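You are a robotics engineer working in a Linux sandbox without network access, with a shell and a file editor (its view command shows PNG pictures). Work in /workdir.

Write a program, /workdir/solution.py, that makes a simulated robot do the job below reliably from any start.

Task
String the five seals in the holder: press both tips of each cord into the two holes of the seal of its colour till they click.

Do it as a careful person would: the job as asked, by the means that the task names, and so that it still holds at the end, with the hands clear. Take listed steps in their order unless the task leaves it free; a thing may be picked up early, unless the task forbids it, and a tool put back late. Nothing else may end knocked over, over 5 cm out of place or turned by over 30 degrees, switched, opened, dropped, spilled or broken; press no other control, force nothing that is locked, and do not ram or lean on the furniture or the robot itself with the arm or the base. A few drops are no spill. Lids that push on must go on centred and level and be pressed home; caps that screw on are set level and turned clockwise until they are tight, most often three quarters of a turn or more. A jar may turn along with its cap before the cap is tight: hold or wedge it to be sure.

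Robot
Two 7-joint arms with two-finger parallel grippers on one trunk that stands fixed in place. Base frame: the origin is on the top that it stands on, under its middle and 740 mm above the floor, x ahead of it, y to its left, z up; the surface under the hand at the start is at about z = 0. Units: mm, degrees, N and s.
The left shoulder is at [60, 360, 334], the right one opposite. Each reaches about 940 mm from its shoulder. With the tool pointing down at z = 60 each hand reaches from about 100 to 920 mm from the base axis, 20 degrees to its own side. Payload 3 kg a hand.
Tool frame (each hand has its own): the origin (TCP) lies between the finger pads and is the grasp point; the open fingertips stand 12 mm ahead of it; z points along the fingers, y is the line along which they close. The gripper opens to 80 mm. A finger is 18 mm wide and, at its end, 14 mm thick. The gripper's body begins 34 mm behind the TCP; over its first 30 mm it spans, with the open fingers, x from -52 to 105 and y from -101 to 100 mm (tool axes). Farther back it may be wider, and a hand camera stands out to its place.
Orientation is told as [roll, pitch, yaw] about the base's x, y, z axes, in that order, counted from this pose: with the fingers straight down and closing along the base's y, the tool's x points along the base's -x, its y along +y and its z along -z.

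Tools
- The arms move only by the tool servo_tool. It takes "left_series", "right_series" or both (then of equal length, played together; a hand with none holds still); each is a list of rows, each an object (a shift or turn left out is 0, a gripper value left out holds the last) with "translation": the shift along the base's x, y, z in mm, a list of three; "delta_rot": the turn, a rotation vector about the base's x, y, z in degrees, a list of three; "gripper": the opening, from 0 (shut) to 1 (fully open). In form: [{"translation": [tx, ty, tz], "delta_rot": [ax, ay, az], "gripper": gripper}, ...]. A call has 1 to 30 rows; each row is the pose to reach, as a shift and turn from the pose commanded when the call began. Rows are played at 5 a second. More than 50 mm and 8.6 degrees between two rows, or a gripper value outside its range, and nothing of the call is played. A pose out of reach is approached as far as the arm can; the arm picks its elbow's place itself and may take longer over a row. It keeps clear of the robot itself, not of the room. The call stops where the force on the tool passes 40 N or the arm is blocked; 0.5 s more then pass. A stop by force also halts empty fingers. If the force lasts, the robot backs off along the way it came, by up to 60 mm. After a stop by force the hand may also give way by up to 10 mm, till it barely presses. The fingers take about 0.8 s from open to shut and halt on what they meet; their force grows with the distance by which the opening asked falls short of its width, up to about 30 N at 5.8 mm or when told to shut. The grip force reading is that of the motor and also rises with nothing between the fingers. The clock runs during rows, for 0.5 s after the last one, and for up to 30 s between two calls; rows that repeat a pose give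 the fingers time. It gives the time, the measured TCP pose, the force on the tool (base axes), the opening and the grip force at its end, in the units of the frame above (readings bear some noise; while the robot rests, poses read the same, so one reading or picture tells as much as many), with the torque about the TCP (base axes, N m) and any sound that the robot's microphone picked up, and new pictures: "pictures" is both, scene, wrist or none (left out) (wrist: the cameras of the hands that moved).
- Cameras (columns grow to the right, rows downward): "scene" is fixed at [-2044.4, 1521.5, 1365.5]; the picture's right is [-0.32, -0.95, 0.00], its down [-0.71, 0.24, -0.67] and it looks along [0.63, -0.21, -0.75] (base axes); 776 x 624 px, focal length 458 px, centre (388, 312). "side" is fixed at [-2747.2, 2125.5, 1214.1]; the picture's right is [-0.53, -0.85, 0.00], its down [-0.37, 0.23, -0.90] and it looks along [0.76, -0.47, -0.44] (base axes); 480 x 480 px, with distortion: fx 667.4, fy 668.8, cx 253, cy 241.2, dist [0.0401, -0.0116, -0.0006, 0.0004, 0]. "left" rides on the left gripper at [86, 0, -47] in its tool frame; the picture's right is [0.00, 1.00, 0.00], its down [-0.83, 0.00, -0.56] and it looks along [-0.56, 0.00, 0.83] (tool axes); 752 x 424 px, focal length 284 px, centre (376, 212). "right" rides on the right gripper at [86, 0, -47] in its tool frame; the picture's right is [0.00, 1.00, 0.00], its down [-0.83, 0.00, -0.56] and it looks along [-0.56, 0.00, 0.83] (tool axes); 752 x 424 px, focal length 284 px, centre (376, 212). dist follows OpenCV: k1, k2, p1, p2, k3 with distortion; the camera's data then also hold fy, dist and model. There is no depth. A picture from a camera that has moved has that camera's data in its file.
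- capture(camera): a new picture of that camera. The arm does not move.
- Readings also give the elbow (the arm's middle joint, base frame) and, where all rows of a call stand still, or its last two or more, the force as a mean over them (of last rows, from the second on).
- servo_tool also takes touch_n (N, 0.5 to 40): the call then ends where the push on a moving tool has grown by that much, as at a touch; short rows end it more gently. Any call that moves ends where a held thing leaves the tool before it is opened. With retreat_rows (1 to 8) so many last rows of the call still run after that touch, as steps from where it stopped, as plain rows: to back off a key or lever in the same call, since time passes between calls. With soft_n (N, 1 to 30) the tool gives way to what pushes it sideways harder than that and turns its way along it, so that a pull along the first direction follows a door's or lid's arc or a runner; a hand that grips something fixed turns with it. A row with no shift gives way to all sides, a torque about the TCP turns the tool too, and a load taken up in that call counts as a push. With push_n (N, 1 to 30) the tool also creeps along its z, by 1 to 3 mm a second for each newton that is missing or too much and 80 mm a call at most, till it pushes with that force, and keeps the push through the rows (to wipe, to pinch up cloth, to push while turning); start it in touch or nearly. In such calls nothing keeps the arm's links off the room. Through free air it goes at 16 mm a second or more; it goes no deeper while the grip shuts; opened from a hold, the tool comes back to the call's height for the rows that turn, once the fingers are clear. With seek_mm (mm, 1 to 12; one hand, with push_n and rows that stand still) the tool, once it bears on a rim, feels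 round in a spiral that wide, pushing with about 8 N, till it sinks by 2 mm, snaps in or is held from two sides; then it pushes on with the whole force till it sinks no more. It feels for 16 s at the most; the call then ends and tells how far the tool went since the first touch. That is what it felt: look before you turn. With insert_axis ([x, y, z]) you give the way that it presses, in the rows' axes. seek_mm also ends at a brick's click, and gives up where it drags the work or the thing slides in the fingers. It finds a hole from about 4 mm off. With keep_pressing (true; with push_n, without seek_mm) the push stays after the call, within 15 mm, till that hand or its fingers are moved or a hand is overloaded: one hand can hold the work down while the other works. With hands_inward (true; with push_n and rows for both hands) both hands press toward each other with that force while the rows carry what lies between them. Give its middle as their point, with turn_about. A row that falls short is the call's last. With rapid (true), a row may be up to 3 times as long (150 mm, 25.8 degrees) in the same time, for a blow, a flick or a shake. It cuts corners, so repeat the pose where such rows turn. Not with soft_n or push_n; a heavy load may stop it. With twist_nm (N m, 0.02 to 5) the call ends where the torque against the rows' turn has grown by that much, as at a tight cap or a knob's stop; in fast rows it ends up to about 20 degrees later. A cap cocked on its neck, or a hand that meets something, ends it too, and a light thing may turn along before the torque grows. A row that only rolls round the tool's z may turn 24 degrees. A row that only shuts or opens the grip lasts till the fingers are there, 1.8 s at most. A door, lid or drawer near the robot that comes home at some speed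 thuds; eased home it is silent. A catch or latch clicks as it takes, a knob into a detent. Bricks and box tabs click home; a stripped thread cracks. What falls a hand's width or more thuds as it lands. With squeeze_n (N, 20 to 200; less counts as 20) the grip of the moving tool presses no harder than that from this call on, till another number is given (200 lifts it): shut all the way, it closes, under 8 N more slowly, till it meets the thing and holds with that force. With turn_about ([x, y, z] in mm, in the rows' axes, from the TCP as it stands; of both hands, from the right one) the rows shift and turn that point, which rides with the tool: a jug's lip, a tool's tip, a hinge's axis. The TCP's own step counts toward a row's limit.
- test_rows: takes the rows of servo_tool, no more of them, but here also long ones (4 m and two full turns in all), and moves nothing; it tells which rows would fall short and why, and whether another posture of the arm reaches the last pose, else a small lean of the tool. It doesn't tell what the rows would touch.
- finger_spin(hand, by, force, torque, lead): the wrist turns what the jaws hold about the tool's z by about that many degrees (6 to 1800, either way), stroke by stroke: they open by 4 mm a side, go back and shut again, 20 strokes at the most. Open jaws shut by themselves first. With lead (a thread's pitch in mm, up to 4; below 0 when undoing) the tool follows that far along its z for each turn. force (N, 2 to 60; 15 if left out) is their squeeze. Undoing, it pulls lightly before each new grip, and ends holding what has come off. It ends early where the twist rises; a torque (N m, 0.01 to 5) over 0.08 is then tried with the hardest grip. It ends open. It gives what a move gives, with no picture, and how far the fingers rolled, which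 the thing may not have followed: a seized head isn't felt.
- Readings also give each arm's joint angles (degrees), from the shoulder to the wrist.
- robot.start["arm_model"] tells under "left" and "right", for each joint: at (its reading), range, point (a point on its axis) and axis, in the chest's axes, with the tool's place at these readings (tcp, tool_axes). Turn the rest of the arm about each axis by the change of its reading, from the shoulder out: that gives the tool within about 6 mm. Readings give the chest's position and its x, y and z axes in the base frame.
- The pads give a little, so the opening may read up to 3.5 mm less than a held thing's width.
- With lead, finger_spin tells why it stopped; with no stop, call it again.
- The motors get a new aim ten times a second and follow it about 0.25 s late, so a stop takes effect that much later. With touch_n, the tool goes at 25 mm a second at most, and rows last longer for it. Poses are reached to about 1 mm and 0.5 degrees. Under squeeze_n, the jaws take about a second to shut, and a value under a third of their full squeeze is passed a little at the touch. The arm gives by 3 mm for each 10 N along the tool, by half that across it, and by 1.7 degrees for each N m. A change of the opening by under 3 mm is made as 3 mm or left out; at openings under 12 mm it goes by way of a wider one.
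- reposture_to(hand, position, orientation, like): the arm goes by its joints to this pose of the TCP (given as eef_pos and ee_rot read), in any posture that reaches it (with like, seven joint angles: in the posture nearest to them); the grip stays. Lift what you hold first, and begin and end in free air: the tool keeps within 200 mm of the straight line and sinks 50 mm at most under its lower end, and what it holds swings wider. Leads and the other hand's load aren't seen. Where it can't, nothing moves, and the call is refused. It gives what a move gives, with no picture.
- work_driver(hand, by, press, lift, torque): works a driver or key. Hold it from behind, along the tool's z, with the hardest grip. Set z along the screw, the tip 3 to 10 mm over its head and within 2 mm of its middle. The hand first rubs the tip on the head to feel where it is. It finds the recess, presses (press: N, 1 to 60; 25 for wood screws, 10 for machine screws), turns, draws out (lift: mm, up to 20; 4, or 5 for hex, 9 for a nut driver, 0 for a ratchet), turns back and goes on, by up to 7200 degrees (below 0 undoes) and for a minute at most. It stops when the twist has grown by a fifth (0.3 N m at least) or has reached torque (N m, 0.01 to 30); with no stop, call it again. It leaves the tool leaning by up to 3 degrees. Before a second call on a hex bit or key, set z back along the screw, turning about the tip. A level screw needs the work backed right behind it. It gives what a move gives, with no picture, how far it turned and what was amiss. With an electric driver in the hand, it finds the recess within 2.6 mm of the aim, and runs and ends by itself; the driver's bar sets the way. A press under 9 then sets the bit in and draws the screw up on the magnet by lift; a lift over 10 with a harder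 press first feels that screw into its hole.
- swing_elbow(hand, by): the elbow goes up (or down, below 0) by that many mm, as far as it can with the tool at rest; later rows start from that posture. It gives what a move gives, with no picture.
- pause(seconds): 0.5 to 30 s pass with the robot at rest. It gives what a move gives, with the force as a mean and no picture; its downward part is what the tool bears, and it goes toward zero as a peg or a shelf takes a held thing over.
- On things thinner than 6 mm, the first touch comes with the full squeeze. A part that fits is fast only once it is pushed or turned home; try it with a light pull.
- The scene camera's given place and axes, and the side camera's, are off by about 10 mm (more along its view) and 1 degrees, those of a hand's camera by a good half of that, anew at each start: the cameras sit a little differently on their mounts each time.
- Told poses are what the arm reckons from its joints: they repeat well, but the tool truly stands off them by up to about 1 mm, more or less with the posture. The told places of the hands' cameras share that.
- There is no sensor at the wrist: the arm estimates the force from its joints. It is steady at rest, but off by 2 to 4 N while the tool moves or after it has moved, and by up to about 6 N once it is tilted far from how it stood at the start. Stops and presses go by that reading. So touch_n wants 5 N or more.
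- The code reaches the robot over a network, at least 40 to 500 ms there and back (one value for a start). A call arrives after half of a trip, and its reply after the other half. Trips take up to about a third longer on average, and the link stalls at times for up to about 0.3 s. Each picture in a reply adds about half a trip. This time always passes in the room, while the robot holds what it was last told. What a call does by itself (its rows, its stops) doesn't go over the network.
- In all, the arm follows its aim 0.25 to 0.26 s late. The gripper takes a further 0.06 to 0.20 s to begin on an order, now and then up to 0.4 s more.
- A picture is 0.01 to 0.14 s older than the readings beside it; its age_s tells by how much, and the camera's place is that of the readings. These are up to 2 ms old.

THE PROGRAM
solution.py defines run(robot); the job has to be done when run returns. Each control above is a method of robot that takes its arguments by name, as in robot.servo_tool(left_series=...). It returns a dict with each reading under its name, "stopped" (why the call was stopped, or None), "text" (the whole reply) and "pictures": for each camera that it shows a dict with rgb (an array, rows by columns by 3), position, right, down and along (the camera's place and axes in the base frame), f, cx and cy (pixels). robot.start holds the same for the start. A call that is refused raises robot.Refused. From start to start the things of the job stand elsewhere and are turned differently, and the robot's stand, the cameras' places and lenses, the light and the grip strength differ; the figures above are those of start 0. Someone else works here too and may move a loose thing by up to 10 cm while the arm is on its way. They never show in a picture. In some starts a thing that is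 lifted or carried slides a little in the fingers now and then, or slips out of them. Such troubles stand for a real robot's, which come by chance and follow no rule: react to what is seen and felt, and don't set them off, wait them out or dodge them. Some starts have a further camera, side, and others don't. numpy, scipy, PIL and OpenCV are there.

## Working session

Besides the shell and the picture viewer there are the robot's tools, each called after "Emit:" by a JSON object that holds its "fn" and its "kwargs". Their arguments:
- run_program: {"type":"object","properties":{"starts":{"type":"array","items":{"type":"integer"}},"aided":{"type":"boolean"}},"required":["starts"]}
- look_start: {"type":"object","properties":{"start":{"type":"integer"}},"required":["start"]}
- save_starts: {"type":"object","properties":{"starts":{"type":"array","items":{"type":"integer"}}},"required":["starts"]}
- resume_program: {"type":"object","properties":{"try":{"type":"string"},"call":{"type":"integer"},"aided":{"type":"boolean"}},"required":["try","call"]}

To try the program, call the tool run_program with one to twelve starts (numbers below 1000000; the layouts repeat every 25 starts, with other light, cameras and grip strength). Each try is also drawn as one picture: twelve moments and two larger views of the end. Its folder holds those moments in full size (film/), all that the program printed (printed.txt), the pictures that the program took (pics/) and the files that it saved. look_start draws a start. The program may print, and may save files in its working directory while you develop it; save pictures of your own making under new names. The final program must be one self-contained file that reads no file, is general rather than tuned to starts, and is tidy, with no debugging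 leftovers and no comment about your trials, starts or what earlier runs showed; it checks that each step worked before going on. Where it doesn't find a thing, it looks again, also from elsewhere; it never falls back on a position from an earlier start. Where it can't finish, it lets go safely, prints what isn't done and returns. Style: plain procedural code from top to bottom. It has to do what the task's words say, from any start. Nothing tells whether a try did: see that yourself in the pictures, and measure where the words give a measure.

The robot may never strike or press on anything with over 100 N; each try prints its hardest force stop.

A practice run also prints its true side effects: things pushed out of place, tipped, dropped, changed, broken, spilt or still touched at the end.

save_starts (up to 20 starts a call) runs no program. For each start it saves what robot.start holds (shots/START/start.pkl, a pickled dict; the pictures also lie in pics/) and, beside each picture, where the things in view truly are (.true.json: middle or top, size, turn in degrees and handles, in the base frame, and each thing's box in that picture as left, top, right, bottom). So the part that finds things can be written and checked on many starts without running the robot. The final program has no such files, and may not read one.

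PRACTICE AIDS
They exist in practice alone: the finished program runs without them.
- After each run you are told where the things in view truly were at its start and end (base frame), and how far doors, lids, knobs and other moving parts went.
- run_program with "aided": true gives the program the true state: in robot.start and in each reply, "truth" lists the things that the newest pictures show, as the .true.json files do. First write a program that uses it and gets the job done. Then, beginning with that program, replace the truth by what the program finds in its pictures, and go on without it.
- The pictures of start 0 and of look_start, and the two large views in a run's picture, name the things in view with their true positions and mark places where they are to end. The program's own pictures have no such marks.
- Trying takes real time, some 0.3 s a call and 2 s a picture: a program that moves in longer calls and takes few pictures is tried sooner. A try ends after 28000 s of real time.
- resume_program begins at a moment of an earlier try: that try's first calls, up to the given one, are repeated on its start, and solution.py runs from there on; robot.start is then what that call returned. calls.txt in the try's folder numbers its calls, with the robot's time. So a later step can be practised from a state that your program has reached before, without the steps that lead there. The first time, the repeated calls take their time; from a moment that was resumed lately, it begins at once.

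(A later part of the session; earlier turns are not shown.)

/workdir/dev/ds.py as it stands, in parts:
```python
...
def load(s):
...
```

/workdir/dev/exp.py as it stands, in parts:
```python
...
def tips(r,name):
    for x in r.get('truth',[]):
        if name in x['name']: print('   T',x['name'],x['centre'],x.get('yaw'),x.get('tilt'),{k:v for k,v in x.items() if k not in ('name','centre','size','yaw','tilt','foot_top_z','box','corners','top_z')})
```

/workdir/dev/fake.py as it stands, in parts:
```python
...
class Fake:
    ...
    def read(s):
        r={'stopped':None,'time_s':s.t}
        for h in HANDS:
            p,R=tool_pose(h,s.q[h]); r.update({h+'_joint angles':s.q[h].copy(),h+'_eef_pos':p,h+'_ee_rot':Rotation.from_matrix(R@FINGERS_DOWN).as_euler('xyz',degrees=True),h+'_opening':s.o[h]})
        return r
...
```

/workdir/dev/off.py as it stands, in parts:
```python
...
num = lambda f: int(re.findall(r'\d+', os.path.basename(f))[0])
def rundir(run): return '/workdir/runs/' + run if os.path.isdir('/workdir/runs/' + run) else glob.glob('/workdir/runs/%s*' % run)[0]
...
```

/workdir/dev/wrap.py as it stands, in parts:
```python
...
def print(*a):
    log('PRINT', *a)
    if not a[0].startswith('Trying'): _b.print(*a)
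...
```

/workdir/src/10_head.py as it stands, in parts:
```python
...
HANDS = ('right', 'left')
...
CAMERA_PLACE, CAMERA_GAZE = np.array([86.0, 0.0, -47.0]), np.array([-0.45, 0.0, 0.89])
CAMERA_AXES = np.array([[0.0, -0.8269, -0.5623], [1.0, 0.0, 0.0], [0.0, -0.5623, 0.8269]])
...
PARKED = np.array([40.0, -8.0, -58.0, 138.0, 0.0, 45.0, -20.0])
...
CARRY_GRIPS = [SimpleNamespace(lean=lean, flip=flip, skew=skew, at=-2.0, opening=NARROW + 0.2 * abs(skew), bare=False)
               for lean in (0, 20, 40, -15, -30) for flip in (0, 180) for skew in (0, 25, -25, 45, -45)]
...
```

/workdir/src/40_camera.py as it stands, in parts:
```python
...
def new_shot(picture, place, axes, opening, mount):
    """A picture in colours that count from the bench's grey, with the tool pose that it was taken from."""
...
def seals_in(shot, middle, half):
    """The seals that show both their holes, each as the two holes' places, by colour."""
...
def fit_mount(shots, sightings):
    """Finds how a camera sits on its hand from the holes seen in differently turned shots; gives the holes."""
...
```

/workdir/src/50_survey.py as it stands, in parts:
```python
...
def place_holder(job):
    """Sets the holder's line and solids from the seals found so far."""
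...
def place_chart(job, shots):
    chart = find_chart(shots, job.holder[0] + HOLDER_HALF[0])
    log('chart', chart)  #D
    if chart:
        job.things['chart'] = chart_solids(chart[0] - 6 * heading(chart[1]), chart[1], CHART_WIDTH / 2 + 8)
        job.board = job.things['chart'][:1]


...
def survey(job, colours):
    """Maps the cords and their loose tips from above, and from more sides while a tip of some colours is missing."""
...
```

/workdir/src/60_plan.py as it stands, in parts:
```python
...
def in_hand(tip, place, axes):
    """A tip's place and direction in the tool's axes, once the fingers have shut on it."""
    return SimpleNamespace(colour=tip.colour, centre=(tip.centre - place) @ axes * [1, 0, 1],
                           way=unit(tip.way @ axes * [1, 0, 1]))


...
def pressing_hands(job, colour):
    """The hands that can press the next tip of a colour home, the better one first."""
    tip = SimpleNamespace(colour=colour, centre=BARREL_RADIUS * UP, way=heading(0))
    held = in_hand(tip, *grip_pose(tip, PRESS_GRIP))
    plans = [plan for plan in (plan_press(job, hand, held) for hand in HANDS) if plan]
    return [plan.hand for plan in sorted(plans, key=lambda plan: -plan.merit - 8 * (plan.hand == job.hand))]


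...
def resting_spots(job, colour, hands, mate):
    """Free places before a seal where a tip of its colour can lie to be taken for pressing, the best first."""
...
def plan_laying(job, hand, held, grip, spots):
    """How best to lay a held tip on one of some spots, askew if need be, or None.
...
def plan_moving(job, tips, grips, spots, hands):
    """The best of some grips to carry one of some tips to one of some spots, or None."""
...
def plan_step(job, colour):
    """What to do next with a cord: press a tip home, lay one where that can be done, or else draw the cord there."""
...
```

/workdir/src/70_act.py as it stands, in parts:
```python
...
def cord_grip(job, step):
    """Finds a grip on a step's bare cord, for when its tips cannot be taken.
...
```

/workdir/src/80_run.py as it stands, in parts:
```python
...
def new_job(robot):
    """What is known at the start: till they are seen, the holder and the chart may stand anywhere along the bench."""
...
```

View /tmp/v.png

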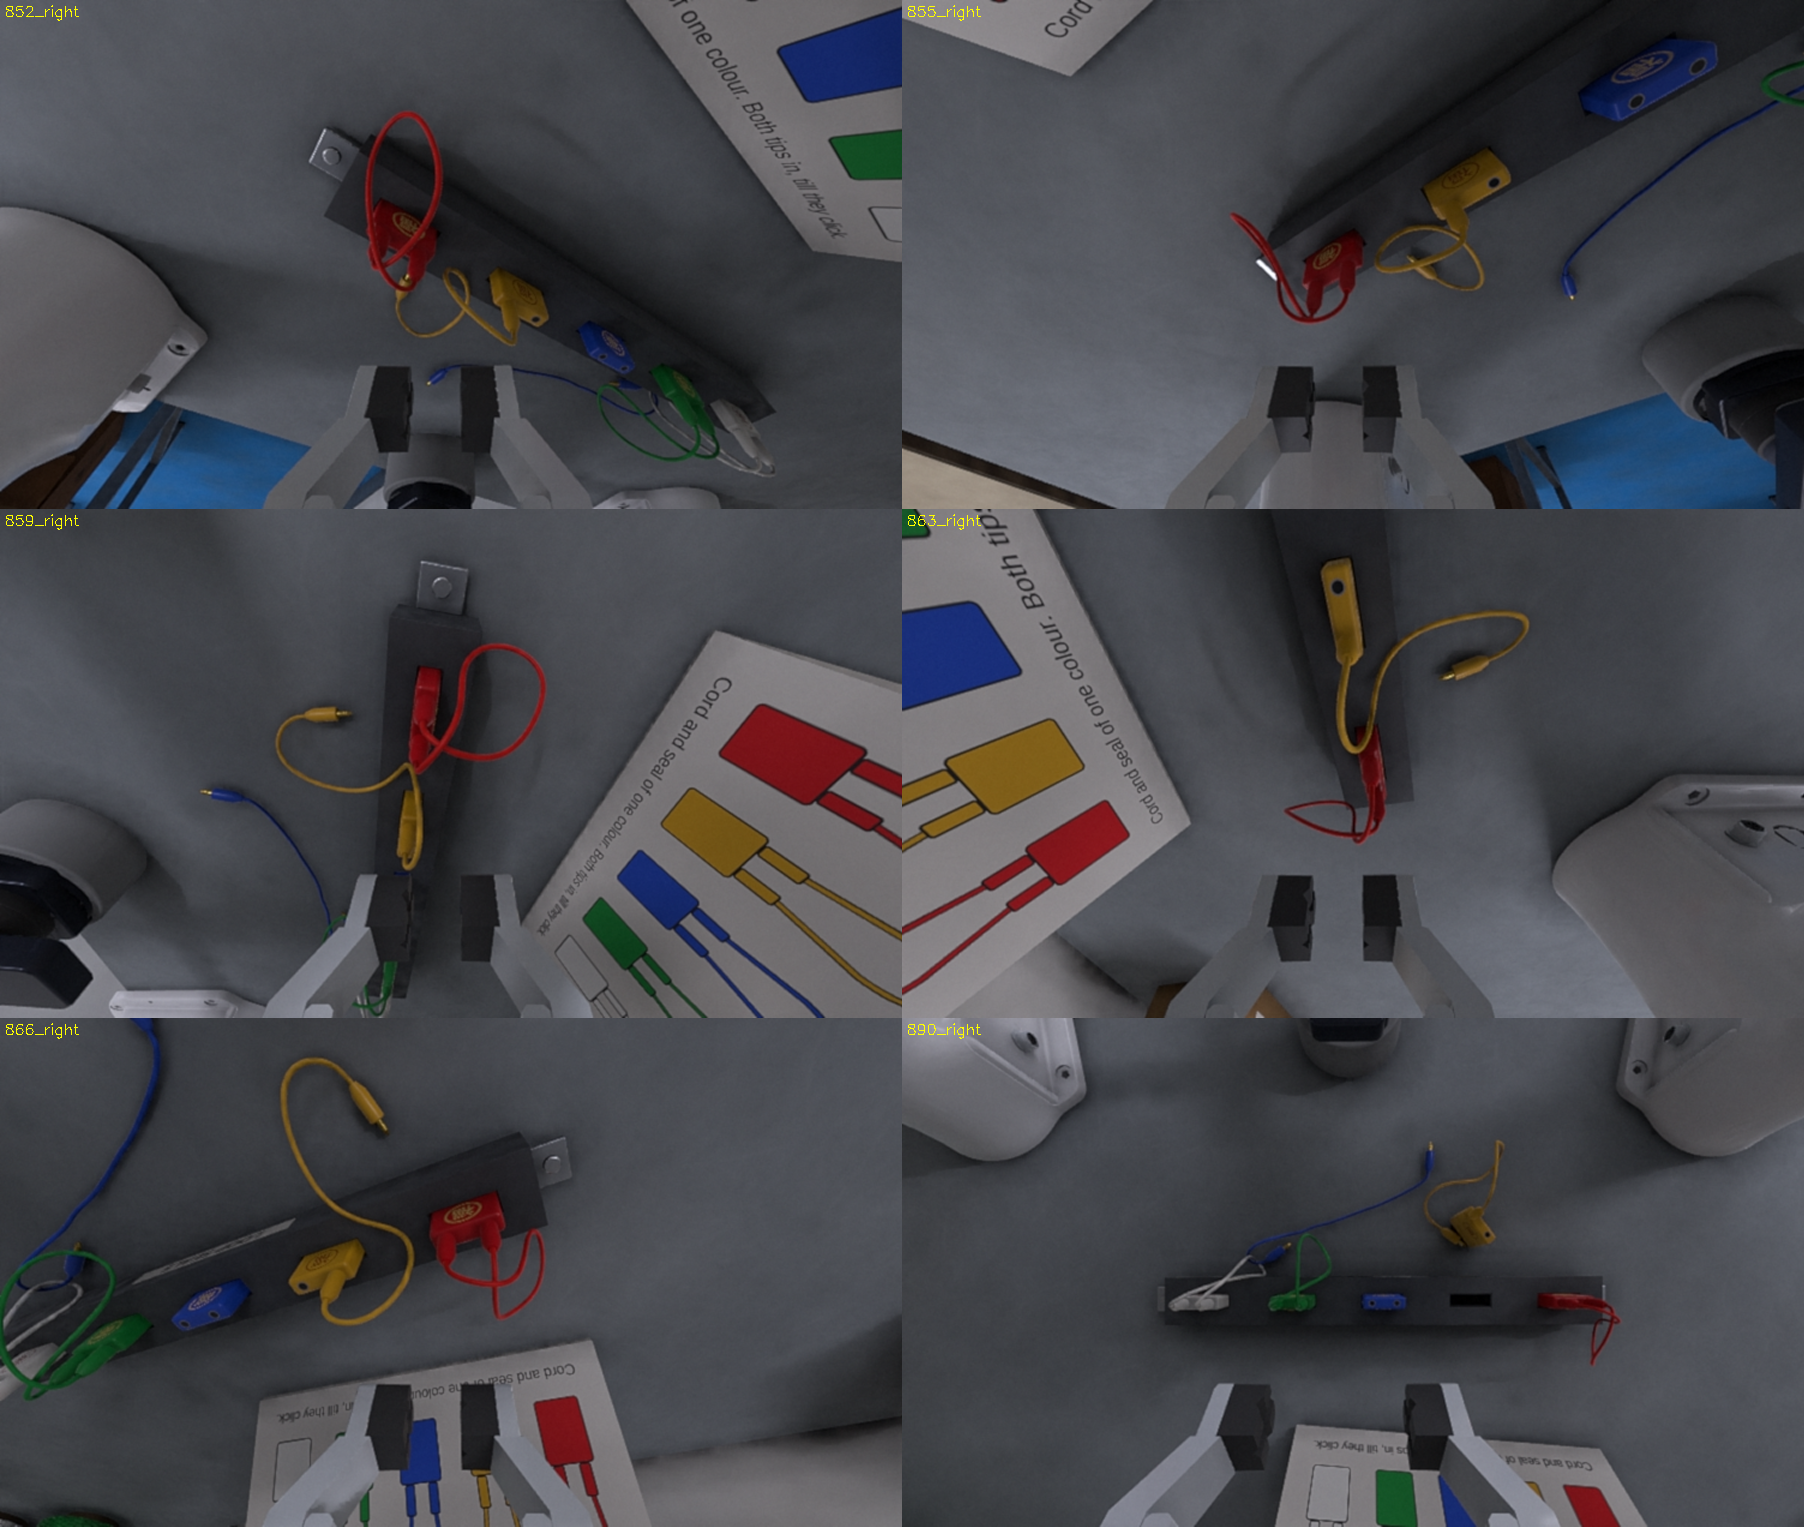

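```bash
cd /workdir && cat dev/off.py | head -70; sed -n '815,836p' runs/036_start337/calls.txt | tr '\n' ';'; grep -n capture runs/036_start337/calls.txt | sed -n '118,130p' | tr '\n' ';'
```

```text
import sys, glob, pickle, re, os
sys.path.insert(0, '/workdir')
import numpy as np
src = ''.join(open(f).read() for f in sorted(glob.glob('/workdir/src/*.py')))
exec(compile(src, '/workdir/solution.py', 'exec'))
np.set_printoptions(precision=1, suppress=True, linewidth=200, legacy='1.25')
def log(*a): print(*a)
def truth(*a): return ''
def watch(*a): pass
num = lambda f: int(re.findall(r'\d+', os.path.basename(f))[0])
def rundir(run): return '/workdir/runs/' + run if os.path.isdir('/workdir/runs/' + run) else glob.glob('/workdir/runs/%s*' % run)[0]
def load_shot(run, c):
    d = rundir(run)
    shots = sorted(map(num, glob.glob(d + '/shot*.pkl')))
    pics = sorted([f for f in glob.glob(d + '/pics/*.png') if num(f) > 0], key=num)
    k = int(np.argmin([abs(s - c) for s in shots]))
    s = pickle.load(open(d + '/shot%03d.pkl' % shots[k], 'rb'))
    rgb = cv2.imread(pics[k])[..., ::-1]
    shot = new_shot(dict(rgb=rgb, f=s['f'], cx=s['middle'][0] + .5, cy=s['middle'][1] + .5), s['place'], s['axes'], s['opening'], s['mount'])
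    shot.truth, shot.hand, shot.raw, shot.q = s['truth'], s['hand'], rgb, s.get('q')
    shot.held = s.get('held')
    return shot
def load_job(run, c):
    d = rundir(run)
    n = max(k for k in map(num, glob.glob(d + '/job*.pkl')) if k <= c)
    job = SimpleNamespace(**pickle.load(open(d + '/job%03d.pkl' % n, 'rb')))
    job.popped = False; job.lost = set(); job.stirred = set(); place_holder(job)
    job.grid = level_grid(MAP_MIDDLE, MAP_HALF, BARREL_RADIUS, 1)
    m = min(k for k in map(num, glob.glob(d + '/shot*.pkl')) if k > n)
    shot = load_shot(run, m)
    job.pulls = dict.fromkeys(COLOURS, 0); job.barred = {h: [] for h in HANDS}; job.last_shot = dict.fromkeys(HANDS, shot); job.missed = [m for m in job.missed if len(m) == 2]
    found, job.ink = tips_in(job, shot, COLOURS, job.grid)
    job.breaks = {c: breaks_in(job.ink[c]) for c in COLOURS}
    job.tips = {c: [t for t in found[c] if t.score > 1.15][:2 - len(job.filled[c])] for c in COLOURS}
    return job
def worst(way, q):
    m = shortfalls(way, q, 0)
    B = arm_balls(15); nb = len(B)
    for qq, r in zip(q, m):
        k = r.argmax()
        print(qq.round(), tool_pose(way.hand, qq)[0].round(), round(r[k], 1), B[k] if k < nb else 'joint %d' % (k - nb + 1) if k < nb + 7 else 'fence %d' % (k - nb - 7))
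815 1094.5 s servo_tool;816 1095.6 s servo_tool;817 1097.0 s servo_tool;818 1098.3 s reposture_to;819 1099.9 s reposture_to;820 1101.0 s reposture_to;821 1102.2 s reposture_to;822 1108.6 s servo_tool;823 1109.6 s servo_tool;824 1110.6 s servo_tool;825 1111.8 s servo_tool;826 1113.1 s servo_tool;827 1114.5 s reposture_to;828 1117.4 s reposture_to;829 1118.5 s pause;830 1118.7 s capture;831 1124.5 s servo_tool;832 1126.4 s reposture_to;833 1127.5 s pause;834 1127.7 s capture;835 1129.6 s servo_tool;836 1130.7 s pause;901:901 1212.3 s capture;907:907 1221.7 s capture;910:910 1224.2 s capture;913:913 1226.9 s capture;933:933 1251.2 s capture;941:941 1264.3 s capture;944:944 1267.2 s capture;963:963 1294.0 s capture;970:970 1307.2 s capture;973:973 1310.3 s capture;978:978 1316.2 s capture;982:982 1323.2 s capture;985:985 1326.2 s capture;
```

```bash
cd /workdir && cat src/45_tips.py
```

```text
# ---------------------------------------------------------------- the chart

def chart_points(foot, azimuth, across, up):
    """Places on the chart's board; foot and azimuth may be stacks."""
    back, side = heading(azimuth)[..., None, :], heading(azimuth + 90)[..., None, :]
    slope = np.sin(np.radians(CHART_LEAN)) * back + np.cos(np.radians(CHART_LEAN)) * UP
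    return foot[..., None, :] + np.asarray(across)[:, None] * side + np.asarray(up)[:, None] * slope


def find_chart(shots, front):
    """The middle of the chart's lower edge and the way that it leans, from its bright outline, or None."""
    n, half = 14, CHART_WIDTH / 2
    rim = np.array([(a, 0, 0, 1) for a in np.linspace(8 - half, half - 8, 2 * n)]
                   + [(s * half, u, -s, 0) for s in (1, -1) for u in np.linspace(10, 130, n)])
    lights = [in_sight(shot) * (9 + np.log(np.maximum(cv2.GaussianBlur(shot.rgb.min(2), (0, 0), 1), 1)))
              for shot in shots]

    def contrast(guess, width):
        total = 0
        bands = [chart_points(guess * [1, 1, 0], guess[:, 2], *(rim[:, :2] + r * rim[:, 2:]).T)
                 for r in (width, -width)]
        for shot, light in zip(shots, lights):
            inside, outside = (sampled(shot, light, band) for band in bands)
            total += np.where(np.minimum(inside, outside) > 8.9, np.clip(inside - outside, -0.3, 0.3), 0).mean(1)
        return total / len(shots)

    guess = np.mgrid[front:500:7, -300:301:8, -40:41:3].reshape(3, -1).T.astype(float)
    score = np.concatenate([contrast(part, 6) for part in np.array_split(guess, 12)])
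    guess = guess[score.argmax()] + np.mgrid[-8:9:2, -10:11:2, -4:5].reshape(3, -1).T
    score = contrast(guess, 3)
    best = guess[score.argmax()]
    return (best * [1, 1, 0], best[2]) if score.max() > 0.08 else None


# ---------------------------------------------------------------- cords and tips

def inks(rgb, ground):
    """How much of each cord's colour, and of brass, the pixels hold; ground is the brightness around them."""
    light = rgb.mean(-1)
    chroma = (rgb - light[..., None]) / (3 * light[..., None] + 0.3)
    hues = np.float32([TINTS[colour] for colour in COLOURS[:4]]) - np.float32(1 / 3)
    amount = chroma @ np.float32(unit(hues)).T
    nearest = amount.argmax(-1)
    ink = {colour: np.clip(1.7 * amount[..., k] / np.linalg.norm(hues[k]) - 0.25, 0, 1) * (nearest == k)
           for k, colour in enumerate(COLOURS[:4])}
    ink['brass'] = np.clip(amount[..., 1] / 0.09 - 0.25, 0, 1) * (nearest == 1)
    ink['white'] = np.clip((light / (ground + 0.05) - 1.15) / 0.55, 0, 1) * np.clip(2.5 - amount.max(-1) / 0.03, 0, 1)
    return ink


def ground_of(light):
    return cv2.medianBlur(np.uint8(np.clip(100 * light, 0, 255)), 31) / np.float32(100)


def hidden_by(shot, solids, mask):
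    """Clears the pixels of a mask that some boxes cover."""
    signs = np.mgrid[-1:2:2, -1:2:2, -1:2:2].reshape(3, -1).T
    eye, view = camera_of(shot)
    for centre, axes, half, _ in solids:
        corners = centre + (signs * half) @ axes.T
        if ((corners - eye) @ view[:, 2]).min() > 5:
            cv2.fillConvexPoly(mask, cv2.convexHull(np.int32(np.round(pixels_of(shot, corners)))), 0)
    return mask


def ink_maps(shot, grid, screens):
    """The inks on a level grid with a step of 1 mm, leaving out what lies behind the fingers or some boxes."""
    rgb = sampled(shot, shot.rgb, grid)
    seen = sampled(shot, np.float32(hidden_by(shot, screens, in_sight(shot))), grid) > 0.99
    ground = ground_of(np.where(seen, rgb.mean(2), 1))
    return {name: np.float32(ink * seen) for name, ink in inks(rgb, ground).items()}


def breaks_in(ink):
    """Where a line on a map of ink is broken for a short way, as by a cord that lies across it."""
    soft = cv2.GaussianBlur(ink, (0, 0), 0.7)
    lines = [np.min([np.roll(soft, np.int32(np.round(t * heading(azimuth)[:2])), (0, 1)) for t in (-10, -7, 7, 10)], 0)
             for azimuth in range(0, 180, 10)]
    return np.maximum(np.max(lines, 0) - soft, 0)


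def has_moved(before, after):
    """Whether, on each of two maps of ink, a good stretch of cord lies far from any on the other."""
    return all(((one > 0.4) & (cv2.dilate(other, np.ones((25, 25))) < 0.25)).sum() > 80
               for one, other in ((before, after), (after, before)))


def best_match(ink, grid, colour, cell):
    """Where near a cell, and how turned, the pattern of a tip fits the inks best."""
    along, across, of_colour, of_brass = np.float32(TIP_MARKS).T
    trials = np.mgrid[-5:9, -1:2, 0:360:10].reshape(3, -1).T
    ahead, aside = heading(trials[:, 2])[:, None, :2], heading(trials[:, 2] + 90)[:, None, :2]
    spots = np.float32(cell + (trials[:, :1] + along)[..., None] * ahead + (trials[:, 1:2] + across)[..., None] * aside)
    score = (cv2.remap(ink[colour], spots[..., 1], spots[..., 0], cv2.INTER_LINEAR) @ of_colour
             + cv2.remap(ink['brass'], spots[..., 1], spots[..., 0], cv2.INTER_LINEAR) @ of_brass)
    t, s, azimuth = trials[score.argmax()]
    centre = grid[tuple(cell)] + t * heading(azimuth) + s * heading(azimuth + 90)
    return SimpleNamespace(colour=colour, centre=centre, way=heading(azimuth), score=score.max())


def tips_on(ink, grid, colour):
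    """The tips of one colour on a map of inks, the likeliest first."""
    cells, kept = peaks(cv2.GaussianBlur(ink[colour], (0, 0), 2.8), 0.5, 3)[:40], []
    for tip in sorted((best_match(ink, grid, colour, cell) for cell in cells), key=lambda tip: -tip.score):
        if tip.score > 0.7 and all(np.linalg.norm(barrel_of(tip) - barrel_of(other)) > 7 for other in kept):
            kept.append(tip)
    return kept


def thin_lines(shot):
    """For each colour, a map of the thin lines of it in a shot."""
    ink, brush = inks(shot.rgb, ground_of(shot.rgb.mean(2))), np.uint8(disc(3.2, 1) > 0)
    thin = {colour: cv2.morphologyEx(np.float32(ink[colour]), cv2.MORPH_TOPHAT, brush) for colour in COLOURS}
    return {colour: cv2.GaussianBlur(thin[colour] * in_sight(shot), (0, 0), 1) for colour in COLOURS}


def cord_at(shots, colour, points):
    """How plainly some shots, all but one of them and three at least, show a cord at a grid of points in the room."""
    values = np.array([sampled(shot, shot.lines[colour], points) for shot in shots])
    return values.sum(0) * ((values > 0.2).sum(0) >= max(len(shots) - 1, 3))


def stretches_in(shots, colour, middle, solids):
    """The straight stretches of a cord round a place and clear of some solids.

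    They are told like tips, each with the points of the cords that crowd it."""
    for shot in shots:
        shot.lines = thin_lines(shot)
    room = middle * [1, 1, 0] + np.mgrid[-70:70:1.5, -70:70:1.5, 1:90:1.5].reshape(3, -1, 60).T
    others = np.vstack([room[cord_at(shots, other, room) > 0] for other in COLOURS if other != colour])
    plainness = cord_at(shots, colour, room)
    cloud = room[plainness > 0][np.argsort(-plainness[plainness > 0])]
    ways = np.array([direction(azimuth, pitch) for azimuth in range(0, 180, 8) for pitch in range(-88, 89, 8)])
    pixels = np.array([pixels_of(shot, cloud) for shot in shots])
    left, explained, stretches = distance_to(solids, cloud) > 0, False, []
    while left.any():
        centre = cloud[left.argmax()]
        lines = cord_at(shots, colour, centre + ways[:, None] * np.arange(-8, 9, 2)[:, None])
        way, line = ways[lines.mean(1).argmax()], lines[lines.mean(1).argmax()]
        if line.mean() > 0.7 * line.max():
            offsets = cloud - centre
            astray = np.linalg.norm(np.cross(offsets, way), axis=1) > 4 + np.linalg.norm(offsets, axis=1) / 2
            crowd = np.vstack([others, cloud[astray][::5]])
            stretches.append(SimpleNamespace(colour=colour, centre=centre, way=way, crowd=crowd))
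        explained |= np.linalg.norm(pixels - pixels[:, [left.argmax()]], axis=2) < 7
        left &= (np.linalg.norm(cloud - centre, axis=1) > 7) & (explained.sum(0) < 2)
    return stretches


def barrel_of(tip):
    return tip.centre - 3 * tip.way


def outline_gap(shot, pixels, centre, way, profile):
    """How far pixels lie outside the picture of a round, convex part of a tip."""
    fan = heading(np.arange(0, 360, 15.0))[:, :2]
    side = unit(np.cross(way, [0.01, 0.02, 1]))
    ring = fan @ [side, np.cross(way, side)]
    outline = pixels_of(shot, np.concatenate([centre + t * way + r * ring for t, r in profile]))
    ahead = unit(outline[-len(fan):].mean(0) - outline[:len(fan)].mean(0))
    normals = (fan @ [ahead, ahead[::-1] * [-1, 1]]).T
    return (pixels @ normals - (outline @ normals).max(0)).max(1)


def patch_round(shot, centre, way, profile):
    """The visible pixels within the picture of a round body, with their inks."""
    rows, columns = np.nonzero(in_sight(shot))
    pixels = np.stack([columns, rows], 1)
    pixels = pixels[np.abs(pixels - pixels_of(shot, centre)).max(1) < 100]
    pixels = pixels[outline_gap(shot, pixels, centre, way, profile) < 0]
    if len(pixels) < 100:
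        raise Setback('the tip is out of sight')
    rgb = shot.rgb[pixels[:, 1], pixels[:, 0]]
    return SimpleNamespace(shot=shot, pixels=pixels, ink=inks(rgb, np.percentile(rgb.mean(1), 40)))


def covered_by(patch, centre, way):
    """How far a tip's barrel and its pin would cover each pixel of a patch."""
    barrel, pin = (0.5 - 0.5 * np.tanh(outline_gap(patch.shot, patch.pixels, centre, way, profile))
                   for profile in (BARREL_PROFILE, PIN_PROFILE))
    return barrel, pin * (1 - barrel)


def mismatch(patch, colour, centre, way):
    barrel, pin = covered_by(patch, centre, way)
    if colour == 'gold':
        return barrel + 0.7 * pin - patch.ink['gold']
    return np.concatenate([barrel - patch.ink[colour], 0.7 * (pin - patch.ink['brass'])])


def direction(azimuth, pitch):
    return np.cos(np.radians(pitch)) * heading(azimuth) + np.sin(np.radians(pitch)) * UP


def fit_tip(shots, tip):
    """Refines the place and direction of a tip till its outline fits some shots."""
    x = np.append(tip.centre, [azimuth_of(tip.way), 0])
    for _ in range(2):
        patches = [patch_round(shot, x[:3], direction(*x[3:]), [(-13, 7), (-9, 9), (8, 9), (19, 5)]) for shot in shots]

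        def misfit(x):
            errors = [mismatch(patch, tip.colour, x[:3], direction(*x[3:])) for patch in patches]
            return np.concatenate(errors + [x[4:] / 20])

        x = least_squares(misfit, x, x_scale=[1, 1, 1, 5, 5], loss='soft_l1', f_scale=0.4, max_nfev=20).x
    return SimpleNamespace(colour=tip.colour, centre=x[:3], way=direction(*x[3:]))


def lowest_of(centre, way):
    """The height of the lowest point of a tip."""
    return centre[2] + min(t * way[2] - r * np.hypot(*way[:2]) for t, r in BARREL_PROFILE + PIN_PROFILE)


def slide_in(shots, held):
    """How far a held tip has slid along itself and aside, from the edges that all of some shots show round its pin."""
    step = 0.25
    t, s = np.mgrid[-4:25:step, -7:7:step]
    points = held.centre + t[..., None] * held.way + s[..., None] * np.array([0, 1, 0])
    views = [sampled(shot, shot.rgb, shot.place + points @ shot.axes.T) for shot in shots]
    slopes = np.array([np.gradient(cv2.GaussianBlur(np.log(view + 0.15), (0, 0), 1), step, axis=(0, 1))
                       for view in views])
    along, across = np.minimum(np.linalg.norm(slopes, axis=-1), 0.6).min(0)
    brass = np.min([inks(view, 1)['brass'] for view in views], 0)
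    slides = np.mgrid[-7:7.1:step, -2:2.1:step].reshape(2, -1).T

    def mean_at(values, marks):
        both_sides = [(a, k * b) for a, b in marks for k in (1, -1)]
        cells = np.int32(np.round((slides[:, None] + both_sides - [t[0, 0], s[0, 0]]) / step))
        return values[cells[..., 0], cells[..., 1]].mean(1)

    pin = mean_at(brass, [(a, 0.6) for a in (6.5, 8, 9.5, 11, 12.5)])
    flanks = [(a, PIN_RADIUS) for a in (6.5, 8, 9.5, 11)] + [(12.5, 1.4), (13.7, 0.9), (3.5, 4), (4.5, 4)]
    score = (mean_at(across, flanks)
             + mean_at(along, [(TIP_SHOULDER, 2.6), (TIP_SHOULDER, 3.3), (TIP_END, 0)]) * 0.6
             + pin * 0.4 - np.linalg.norm(slides, axis=1) * 0.01)
    return slides[score.argmax()], pin[score.argmax()]


def standing_fits(shot, hole):
    """How well the edges in a low shot fit a tip that is home in a hole, and one that stands out of it."""
    step = 0.25
    up, aside = np.mgrid[-4:34:step, -10:10:step]
    view = sampled(shot, shot.rgb, hole + up[..., None] * UP + aside[..., None] * across_view(shot, hole))
    rise, run = np.gradient(cv2.GaussianBlur(np.log(view + 0.15), (0, 0), 1), step, axis=(0, 1))
    lift, shift, lean = np.mgrid[-0.5:8.1:0.5, -2.5:2.6:step, -0.06:0.07:0.03]
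    taper = TIP_SHOULDER - TIP_TAPER
    marks = [(height, BARREL_RADIUS, 0) for height in (1.5, 2.5, 3.5, 5, 7, 9, 11, 12, 13)]
    marks += [(taper + t, BARREL_RADIUS - 0.37 * t, 20) for t in range(1, 6)]
    marks += [(-0.7, radius, 90) for radius in (2, 3.2)]
    fit = 0
    for (height, radius, slant), side in product(marks, (1, -1)):
        out, high = heading(slant)[:2] * [side, 1]
        across, along = (np.linalg.norm(slope, axis=-1) + 0.01
                         for slope in (out * run + high * rise, out * rise - high * run))
        row, column = np.int32(np.round([(lift + height - up[0, 0]) / step,
                                         (shift + lean * height + side * radius - aside[0, 0]) / step]))
        fit = fit + (np.maximum(across - along, 0) / np.sqrt(across))[row, column] / (2 * len(marks))
    return fit[lift <= 1.5].max(), fit[lift >= 3].max()


def crossing(a, b, through_a, through_b):
    """Where two lines of sight come nearest each other, and how near."""
    u, v = unit(through_a - a), unit(through_b - b)
    s, t = np.linalg.lstsq(np.stack([u, -v], 1), b - a, rcond=None)[0]
    return (a + s * u + b + t * v) / 2, np.linalg.norm(a + s * u - b - t * v)
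```

```bash
cd /workdir && cat src/50_survey.py; cat runs/036_start337/pics/848_right.json
```

```text
# ---------------------------------------------------------------- finding the things

def look_from(job, hand, target, azimuth, lean, distance):
    """A shot of a target from about the given side, or None where the arm cannot get there."""
    for less_lean, farther in ((0, 0), (8, 20), (16, 50)):
        place, axes = view_pose(target, azimuth, lean - less_lean, distance + farther)
        q = best_posture(hand, place, axes, surroundings(job, hand), job.now[hand + '_opening'], joints(job, hand))
        if q is not None:
            with suppress(Setback):
                travel(job, hand, q)
                return look(job, hand)
            log('view failed')  #D
    return None


def shots_round(job, target):
    """Shots of a target from sides that differ well, first from where the holder does not hide it."""
    outward, sights = azimuth_of((target - job.holder) @ job.back * job.back), []
    for turn, lean in ROUND_VIEWS:
        if all(leaning(outward + turn, lean) @ CAMERA_GAZE @ sight < 0.92 for sight in sights):
            shot = look_from(job, job.hand, target, outward + turn, lean, 200)
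            if shot:
                sights.append(shot.axes @ CAMERA_GAZE)
                yield shot


def park(job, hand):
    if np.linalg.norm(pose(job, hand)[0] - tool_pose(hand, PARKED)[0]) > 20:
        travel(job, hand, PARKED)


def take_turn(job, hand):
    """The arms work one at a time, as the room between them is small."""
    park(job, OTHER[hand])
    job.hand = hand


def place_holder(job):
    """Sets the holder's line and solids from the seals found so far."""
    middles = np.array(sorted((holes.mean(0) for holes in job.holes.values()), key=lambda middle: middle[1]))
    job.along = unit((middles[-1] - middles[0]) * [1, 1, 0])
    job.back = np.cross(job.along, UP)
    job.holder = (middles[0] + middles[-1]) / 2 * [1, 1, 0]
    job.frame = np.stack([job.back, job.along, UP], 1)
    unknown = max(2 * SEAL_PITCH - np.linalg.norm(middles[-1] - middles[0]) / 2, 0)
    length = HOLDER_HALF[1] + unknown
    pockets = [middles[0] + k * SEAL_PITCH * job.along for k in range(-4, 5)]
    job.things['wall'] = end_wall_solids(job.holder[1] + unknown)
    job.things['holder'] = [box(job.holder + HOLDER_HALF[2] * UP, [HOLDER_HALF[0], length, HOLDER_HALF[2]], job.frame)]
    job.things['seals'] = [box(pocket - 12 * UP, [SEAL_HALF[0] + 1.5, SEAL_HALF[1] + 1.5, 12], job.frame)
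                           for pocket in pockets if abs((pocket - job.holder) @ job.along) < length]


def calibrate(job, hand):
    """Looks at the seals from several sides to learn how this hand's camera sits; both hands tell where they are."""
    take_turn(job, hand)
    set_fingers(job, hand, NARROW)
    shots, sightings, target = [], [], np.append(MAP_MIDDLE, 0)
    for azimuth, lean, distance, beyond in CALIBRATION_VIEWS:
        shot = look_from(job, hand, target + [beyond, 0, 0], -SIDE[hand] * azimuth, lean, distance)
        seen = seals_in(shot, target, (50 if shots else 140, 380)) if shot else {}
        if len(seen) >= 2:
            shots.append(shot)
            sightings.append(seen)
            target = np.median([holes.mean(0) for holes in sightings[0].values()], 0) * [1, 0.5, 0.5]
        if len(shots) >= 4:
            holes, error = fit_mount(shots, sightings)
            log('mount', hand, job.mount[hand], np.sort(error)[[len(error) // 2, -1]], [len(s) for s in sightings])  #D
            if np.percentile(error, 80) < 1.5:
                job.holes.update({colour: (job.holes.get(colour, pair) + pair) / 2 for colour, pair in holes.items()})
                place_holder(job)
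                return shots
    raise Setback('the seals were not found')


def place_chart(job, shots):
    chart = find_chart(shots, job.holder[0] + HOLDER_HALF[0])
    log('chart', chart)  #D
    if chart:
        job.things['chart'] = chart_solids(chart[0] - 6 * heading(chart[1]), chart[1], CHART_WIDTH / 2 + 8)
        job.board = job.things['chart'][:1]


def screens(job):
    """Boxes round the bright or coloured things that could be mistaken for cords."""
    feet = [box(shoulder(hand) * [1, 1, 0] + [-40, 0, 15], [112, 92, 15]) for hand in HANDS]
    standing = [box(job.holes[colour][k] + 10 * UP, [5, 5, 11]) for colour in job.holes for k in job.filled[colour]]
    return job.things['seals'] + job.board + feet + standing


def tips_in(job, shot, colours, grid):
    ink = ink_maps(shot, grid, screens(job))
    found = {colour: tips_on(ink, grid, colour) for colour in colours}
    for tip in sum(found.values(), []):
        tip.shot, tip.eye = shot, camera_of(shot)[0]
    return found, ink


def onto_holder(job, tip):
    """Moves a tip up along its line of sight where the holder hides the bench."""
    raised = tip.centre + (tip.eye - tip.centre) * 2 * HOLDER_HALF[2] / (tip.eye[2] - tip.centre[2])
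    if distance_to(job.things['holder'], raised) < BARREL_RADIUS + 2:
        tip.centre = raised
    return tip


def is_lost(job, shot, colour):
    """Whether the place of a seal's top is in sight and shows nothing of its colour."""
    top = level_grid(job.holes[colour].mean(0), SEAL_HALF - SEAL_ROUNDING, SEAL_TOP, 1)
    bare = inks(sampled(shot, shot.rgb, top), 0.65)[colour] < 0.2
    return (bare * sampled(shot, in_sight(shot), top)).mean() > 0.85


def check_seals(job, shot):
    """Adds the seals that were hidden so far; notes those that are gone, and holes that show but should be filled."""
    for colour, holes in seals_in(shot, job.holder, (40, 380)).items():
        job.holes.setdefault(colour, holes)
    job.lost = {colour for colour in job.holes if is_lost(job, shot, colour)}
    spots = holes_in(shot, job.holder, (40, 380))
    job.gaping = {(colour, k) for colour, holes in job.holes.items() for k in job.filled[colour]
                  if any(np.linalg.norm(spot - holes[k]) < 4.5 for spot in spots)}


def keep_map(job, ink):
    """Keeps a new map of the cords, and notes those that lie otherwise than on the last one."""
    job.stirred |= {colour for colour in COLOURS if job.ink and has_moved(job.ink[colour], ink[colour])}
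    job.ink, job.breaks = ink, {colour: breaks_in(ink[colour]) for colour in COLOURS}


def survey(job, colours):
    """Maps the cords and their loose tips from above, and from more sides while a tip of some colours is missing."""
    job.tips = {colour: [] for colour in COLOURS}
    for number, (ahead, aside, azimuth, lean, distance) in enumerate(SURVEY_VIEWS):
        target = np.array([job.holder[0] + ahead, aside, 0])
        shot = look_from(job, job.hand, target, -SIDE[job.hand] * azimuth, lean, distance)
        if shot is None:
            continue
        if number == 0:
            check_seals(job, shot)
        found, ink = tips_in(job, shot, COLOURS, job.grid)
        if number == 0 or job.ink is None:
            keep_map(job, ink)
        if number == 0: log('open', ' '.join(''.join('oX.-'[(k in job.filled[c]) + 2 * (not any(np.linalg.norm(p - job.holes[c][k]) < 4 for p in holes_in(shot, job.holes[c][k], (10, 10))))] for k in (0, 1)) for c in job.holes))  #D
        for colour, tips in job.tips.items():
            for tip in found[colour]:
                is_new = all(np.linalg.norm(tip.centre - known.centre) > 7 + 12 * number for known in tips)
                if tip.score > 1.15 and is_new and len(tips) + len(job.filled[colour]) < 2:
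                    tips.append(onto_holder(job, tip))
        if all(len(job.tips[colour]) + len(job.filled[colour]) == 2 for colour in colours):
            break
    log('survey', number, ' '.join(c[:2] + ''.join('(%d,%d,%d)' % (*t.centre[:2], azimuth_of(t.way)) for t in job.tips[c]) for c in colours))  #D


def can_rest_at(job, place):
    return -4 < place[2] < (70 if abs((place - job.holder) @ job.back) < 45 else 15)


def settled(tip, eye):
    """Levels a tip that is nearly level; one that is nearly on the bench moves there along the line of sight."""
    if -0.11 < tip.way[2] < 0.2:
        tip.way = unit(tip.way * [1, 1, 0])
    above_bench, sight = lowest_of(tip.centre, tip.way), tip.centre - eye
    if above_bench < 5:
        tip.centre = tip.centre - sight * above_bench / sight[2]
    return tip


def locate_tip(job, shots, tip):
    """Measures a tip in the first two of some shots that agree on it; None if there are no such."""
    grid, earlier = level_grid(tip.centre, (70, 70), tip.centre[2], 1), []
    for shot in shots:
        seen, pairs = tips_in(job, shot, [tip.colour], grid)[0][tip.colour], []
        for a, b in product(earlier, seen):
            centre, miss = crossing(a.eye, b.eye, a.centre, b.centre)
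            astray = np.linalg.norm(np.cross(centre - tip.centre, unit(tip.centre - tip.eye)))
            agree = miss < 5 and a.way @ b.way > 0.3 and a.score + b.score > 2
            sides_differ = unit(a.eye - centre) @ unit(b.eye - centre) < 0.99
            if agree and sides_differ and astray < 20 and can_rest_at(job, centre):
                pairs.append(SimpleNamespace(colour=tip.colour, centre=centre, way=unit(a.way + b.way),
                                             shots=[a.shot, b.shot], eye=(a.eye + b.eye) / 2))
        if pairs:
            pair = min(pairs, key=lambda pair: np.linalg.norm(pair.centre - tip.centre))
            found = fit_tip(pair.shots, pair)
            log('fit', found.centre, round(azimuth_of(found.way)), round(np.degrees(np.arcsin(found.way[2]))), truth(job, found))  #D
            if can_rest_at(job, found.centre):
                return settled(found, pair.eye)
        earlier += seen
    return None


def handles_on_cord(job, colour):
    """Looks round for stretches to take a cord by: low ones, near a loose tip if one is seen, and facing it."""
    tips = job.tips[colour]
    tip = tips[job.dice.integers(len(tips))] if tips else None
    densest = cv2.GaussianBlur(job.ink[colour], (0, 0), 20).argmax()
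    target = tip.centre if tip else job.grid.reshape(-1, 3)[densest]
    shots = list(islice(shots_round(job, np.append(target[:2], 15)), 5))
    if len(shots) < 3:
        raise Setback(f'there is no room to look at the {colour} cord')
    tip = tip and (locate_tip(job, shots, tip) or tip)
    body = [rod(tip.centre + TIP_TAIL * tip.way, tip.centre + TIP_SHOULDER * tip.way, 14)] if tip else []
    stretches = stretches_in(shots, colour, target, screens(job) + body)
    for stretch in stretches:
        toward = tip.centre + TIP_TAIL * tip.way - stretch.centre if tip else -15 * (job.back + UP)
        stretch.way *= np.copysign(1, stretch.way @ toward)
        stretch.cost = np.linalg.norm(toward) / 10 + stretch.centre[2] / 20
    log('stretches', len(shots), [(s.centre.round().tolist(), round(s.cost, 1)) for s in sorted(stretches, key=lambda s: s.cost)[:8]])  #D
    return [stretch for stretch in stretches if stretch.cost < 8 and (stretch.centre[2] < 55 or stretch.cost < 6)]


def check_held(job, *choices):
    """Finds the pin of the held tip in one of some sets of shots, and follows it where it has slid in the fingers.

    The cord may hang before the pin, so a part of it will do as long as it is where it should be."""
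    held = job.held
    (along, aside), brass = max((slide_in(shots, held) for shots in choices), key=lambda found: found[1])
    held.centre = held.centre + along * held.way + [0, aside, 0]
    log('held', along, aside, 'brass %.2f' % brass, truth(job, SimpleNamespace(colour=held.colour, centre=choices[-1][-1].place + choices[-1][-1].axes @ held.centre)))  #D
    if brass < (0.3 if np.hypot(along, aside) < 1.5 else 0.6):
        raise Setback(f'the {held.colour} tip sits badly in the fingers')


def seal_shift(job, shot, colour):
    """How far aside a seal, which has play in its pocket, stands in a level shot, by the edges of its two ends."""
    step, middle = 0.2, job.holes[colour].mean(0)
    across, level = across_view(shot, middle), job.frame[:, :2]
    end = level @ (np.sign(across @ level) * (SEAL_HALF - SEAL_ROUNDING)) + SEAL_ROUNDING * across
    shifts = np.arange(-3.4, 3.5, step)
    score = -0.07 * shifts ** 2 - (np.abs(shifts) > 2.5)
    for side in (1, -1):
        points = middle + side * end - np.outer(np.arange(3, 20), UP) + shifts[:, None, None] * across
        view = cv2.GaussianBlur(np.log(sampled(shot, shot.rgb, points) + 0.15), (0, 0), 1.5)
        score += np.sqrt(np.linalg.norm(np.gradient(view, step, axis=0), axis=-1)).mean(1)
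    log('holes', middle, '%.1f' % shifts[score.argmax()], truth(job, colour))  #D
    return shifts[score.argmax()] * across


def low_views(job, colour):
    """The ways to look at a seal from a little above its top, the best first."""
    middle, plans = job.holes[colour].mean(0), []
    for distance, lean, hand in product((145, 125), (-62, -48), HANDS):
        for behind, swing in product((1, -1), (-42, -22, 0, 22, 42)):
            azimuth = azimuth_of(behind * job.back) + swing
            axes = leaning(azimuth, lean)
            place = middle + distance * direction(azimuth, 10) - axes @ CAMERA_PLACE
            plan = reach(job, hand, place, axes, NARROW, PICK_LIFT, 8)
            if plan:
                plan.merit += distance / 3 - lean / 3 + 12 * (hand == job.hand) + job.dice.uniform(0, 6)
                plans.append(plan)
    return sorted(plans, key=lambda plan: -plan.merit)


def low_shots(job, plan):
    """Shots from a plan's place and from beside it, so that a cord does not hide the same thing in both."""
    take_turn(job, plan.hand)
    set_fingers(job, plan.hand, 0)
    travel(job, plan.hand, plan.hover)
    glide_freely(job, plan.hand, plan.place, plan.axes)
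    shots = [look(job, plan.hand)]
    beside = (plan.place + aside * plan.axes[:, 1] for aside in (25, -25))
    for place in islice((place for place in beside if can_glide(job, plan.hand, place, plan.axes)), 1):
        glide(job, plan.hand, place)
        shots.append(look(job, plan.hand))
    glide(job, plan.hand, plan.place + plan.lift)
    return shots


def side_fits(job, colour):
    """For each filled hole of a seal, how well a tip that is home fits, and one that is not.

    In doubt the seal is looked at from more sides."""
    shots, sides, fits = [], [], {}
    for plan in low_views(job, colour):
        if len(sides) < 3 and all(plan.axes[:, 1] @ side < 0.97 for side in sides):
            sides.append(plan.axes[:, 1])
            with suppress(Setback):
                shots += low_shots(job, plan)
                fits = {k: np.mean([standing_fits(shot, job.holes[colour][k]) for shot in shots], 0)
                        for k in job.filled[colour]}
                log('gaps', colour, plan.hand, round(azimuth_of(plan.axes[:, 0])), round(plan.place[2]), len(shots), [(fit.round(2).tolist(), truth(job, SimpleNamespace(colour=colour, centre=job.holes[colour][k] + 5.5 * UP))[5:-18]) for k, fit in fits.items()])  #D
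                if all(max(home, out) > TIP_FIT and abs(out - home - PROUD_LEAD) > 0.08 for home, out in fits.values()):
                    break
    return fits


{"position": [243.3, -1.4, 335.7], "right": [-0.0017, 1.0, 0.0053], "down": [1.0, 0.0017, 0.006], "along": [0.006, 0.0053, -1.0], "f": 283.8, "cx": 376.0, "cy": 212.0, "age_s": 0.029}
```

```bash
cd /workdir && cat > dev/offf.py <<'EOF'
# offline helpers for runs of the final build (pictures + camera json only)
exec(open('/workdir/dev/off.py').read())
import json
def fshot(run, n, mount, opening=15.0):
    f = [f for f in glob.glob(rundir(run) + '/pics/*.png') if num(f) == n][0]
    j = json.load(open(f[:-4] + '.json'))
    cam = np.array([j['right'], j['down'], j['along']]).T
    axes = Rotation.from_matrix(cam @ CAMERA_AXES.T).as_matrix()
    place = np.array(j['position']) - axes @ CAMERA_PLACE
    return new_shot(dict(rgb=cv2.imread(f)[..., ::-1], f=j['f'], cx=j['cx'], cy=j['cy']), place, axes, opening, mount)
def fjob(run):
    job = new_job(SimpleNamespace(start={}))
    pics = sorted([f for f in glob.glob(rundir(run) + '/pics/*.png') if num(f) > 0], key=num)
    for hand in ('left', 'right'):
        ns = [num(f) for f in pics if hand in f][:4]
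        shots = [fshot(run, n, job.mount[hand]) for n in ns]
        sightings = [seals_in(s, np.array([271., 0, 0]), (50, 380)) for s in shots]
        holes, error = fit_mount(shots, sightings)
        job.holes.update({c: (job.holes.get(c, p) + p) / 2 for c, p in holes.items()})
        place_holder(job)
        job.now[hand + '_opening'] = 15.0
        job.now[hand + '_joint angles'] = PARKED
    place_chart(job, shots[::2])
    return job
EOF
cat > /tmp/t.py <<'EOF'
exec(open('/workdir/dev/offf.py').read())
run = '036_start337'
job = fjob(run)
job.filled.update(red=[0, 1], green=[0, 1], white=[0, 1], gold=[1]); job.hand = 'right'
m = job.mount['right']
seq = iter([848])
look_from = lambda job, *a: fshot(run, next(seq), m)
survey(job, ['gold'])
job.laid['gold'] = []
for k in range(3):
    step = plan_step(job, 'gold')
    print('step', step.pick and (step.pick.hand, step.pick.grip), step.trouble, step.draped, step.aloft, [s.centre.round() for s in step.spots[:3]])
hands = pressing_hands(job, 'gold'); print(hands)
spots = list(islice(resting_spots(job, 'gold', hands, None), 14))
p = plan_moving(job, job.tips['gold'], CARRY_GRIPS, spots, HANDS); print('tip plan', p and (p.hand, p.grip, p.cost, p.merit, p.lift))
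shots_round = lambda job, t: iter([fshot(run, n, m) for n in (852, 855, 859, 863, 866)])
step.spots = spots
for k in range(3):
    step.spots = spots; job.missed = []
    plan = cord_grip(job, step)
    print(plan.hand, plan.tip.centre, plan.tip.way, plan.grip, plan.cost, plan.lift, plan.hover)
    lay = plan_laying(job, plan.hand, in_hand(plan.tip, plan.place, plan.axes), plan.grip, step.spots)
    print('  lay', lay.place, lay.lift, lay.hover)
pickle.dump({k: v for k, v in vars(job).items() if k not in ('robot',)}, open('/tmp/job337.pkl', 'wb'))
EOF
python3 /tmp/t.py
```

```text
chart (array([409.7,  96. ,  -0. ]), -4.0)
open -- o- oo -- --
survey 0 go(283,171,90)
step None 16 True 355.0 [array([119., 110.,   4.]), array([132., 120.,   4.]), array([119., 120.,   4.])]
step None 16 True 355.0 [array([119., 110.,   4.]), array([132., 120.,   4.]), array([119., 120.,   4.])]
step None 16 True 355.0 [array([119., 110.,   4.]), array([132., 120.,   4.]), array([119., 120.,   4.])]
['right', 'left']
tip plan None
fit [276.5 157.9  65.9] 144 64 
stretches 5 [([266.0, 157.0, 44.0], 4.1), ([263.0, 148.0, 37.0], 4.4), ([258.0, 141.0, 32.0], 5.0), ([251.0, 132.0, 32.0], 6.0), ([245.0, 127.0, 32.0], 6.7), ([237.0, 124.0, 32.0], 7.4), ([276.0, 148.0, 85.0], 7.6), ([230.0, 124.0, 32.0], 8.0)]
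pinch right [237.1 124.1  32.5] [1.  0.3 0.1] (25, 0, 0) 9.6
right [237.1 124.1  32.5] [1.  0.3 0.1] namespace(lean=25, flip=0, skew=0, at=0.0, opening=15.0, bare=True) 9.552443486530086 [-50.   -0.1  45. ] [ 69.6  17.7   5.8 137.5 -65.2  25.5 -61. ]
  lay [155.5 109.9  48.9] [35.   0.1 45. ] [ 58.   19.6  11.  131.9  29.7  42.3  44. ]
fit [276.5 157.9  65.9] 144 64 
stretches 5 [([266.0, 157.0, 44.0], 4.1), ([263.0, 148.0, 37.0], 4.4), ([258.0, 141.0, 32.0], 5.0), ([251.0, 132.0, 32.0], 6.0), ([245.0, 127.0, 32.0], 6.7), ([237.0, 124.0, 32.0], 7.4), ([276.0, 148.0, 85.0], 7.6), ([230.0, 124.0, 32.0], 8.0)]
pinch right [237.1 124.1  32.5] [1.  0.3 0.1] (0, 180, 0) 9.4
right [237.1 124.1  32.5] [1.  0.3 0.1] namespace(lean=0, flip=180, skew=0, at=0.0, opening=15.0, bare=True) 9.420204040523476 [-50.   -0.1  45. ] [ 63.5  18.3  10.8 137.   -8.   25.2  65. ]
  lay [158.6 109.9  46.2] [35.   0.1 45. ] [ 36.9  20.1  34.  138.5 -25.2  26.9 -88. ]
fit [276.5 157.9  65.9] 144 64 
stretches 5 [([266.0, 157.0, 44.0], 4.1), ([263.0, 148.0, 37.0], 4.4), ([258.0, 141.0, 32.0], 5.0), ([251.0, 132.0, 32.0], 6.0), ([245.0, 127.0, 32.0], 6.7), ([237.0, 124.0, 32.0], 7.4), ([276.0, 148.0, 85.0], 7.6), ([230.0, 124.0, 32.0], 8.0)]
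pinch right [237.1 124.1  32.5] [1.  0.3 0.1] (0, 180, 0) 9.6
right [237.1 124.1  32.5] [1.  0.3 0.1] namespace(lean=0, flip=180, skew=0, at=0.0, opening=15.0, bare=True) 9.582861519342114 [-50.   -0.1  45. ] [ 63.5  18.3  10.8 137.   -8.   25.2  65. ]
  lay [158.6 109.9  46.2] [35.   0.1 45. ] [ 36.9  20.1  34.  138.5 -25.2  26.9 -88. ]
```

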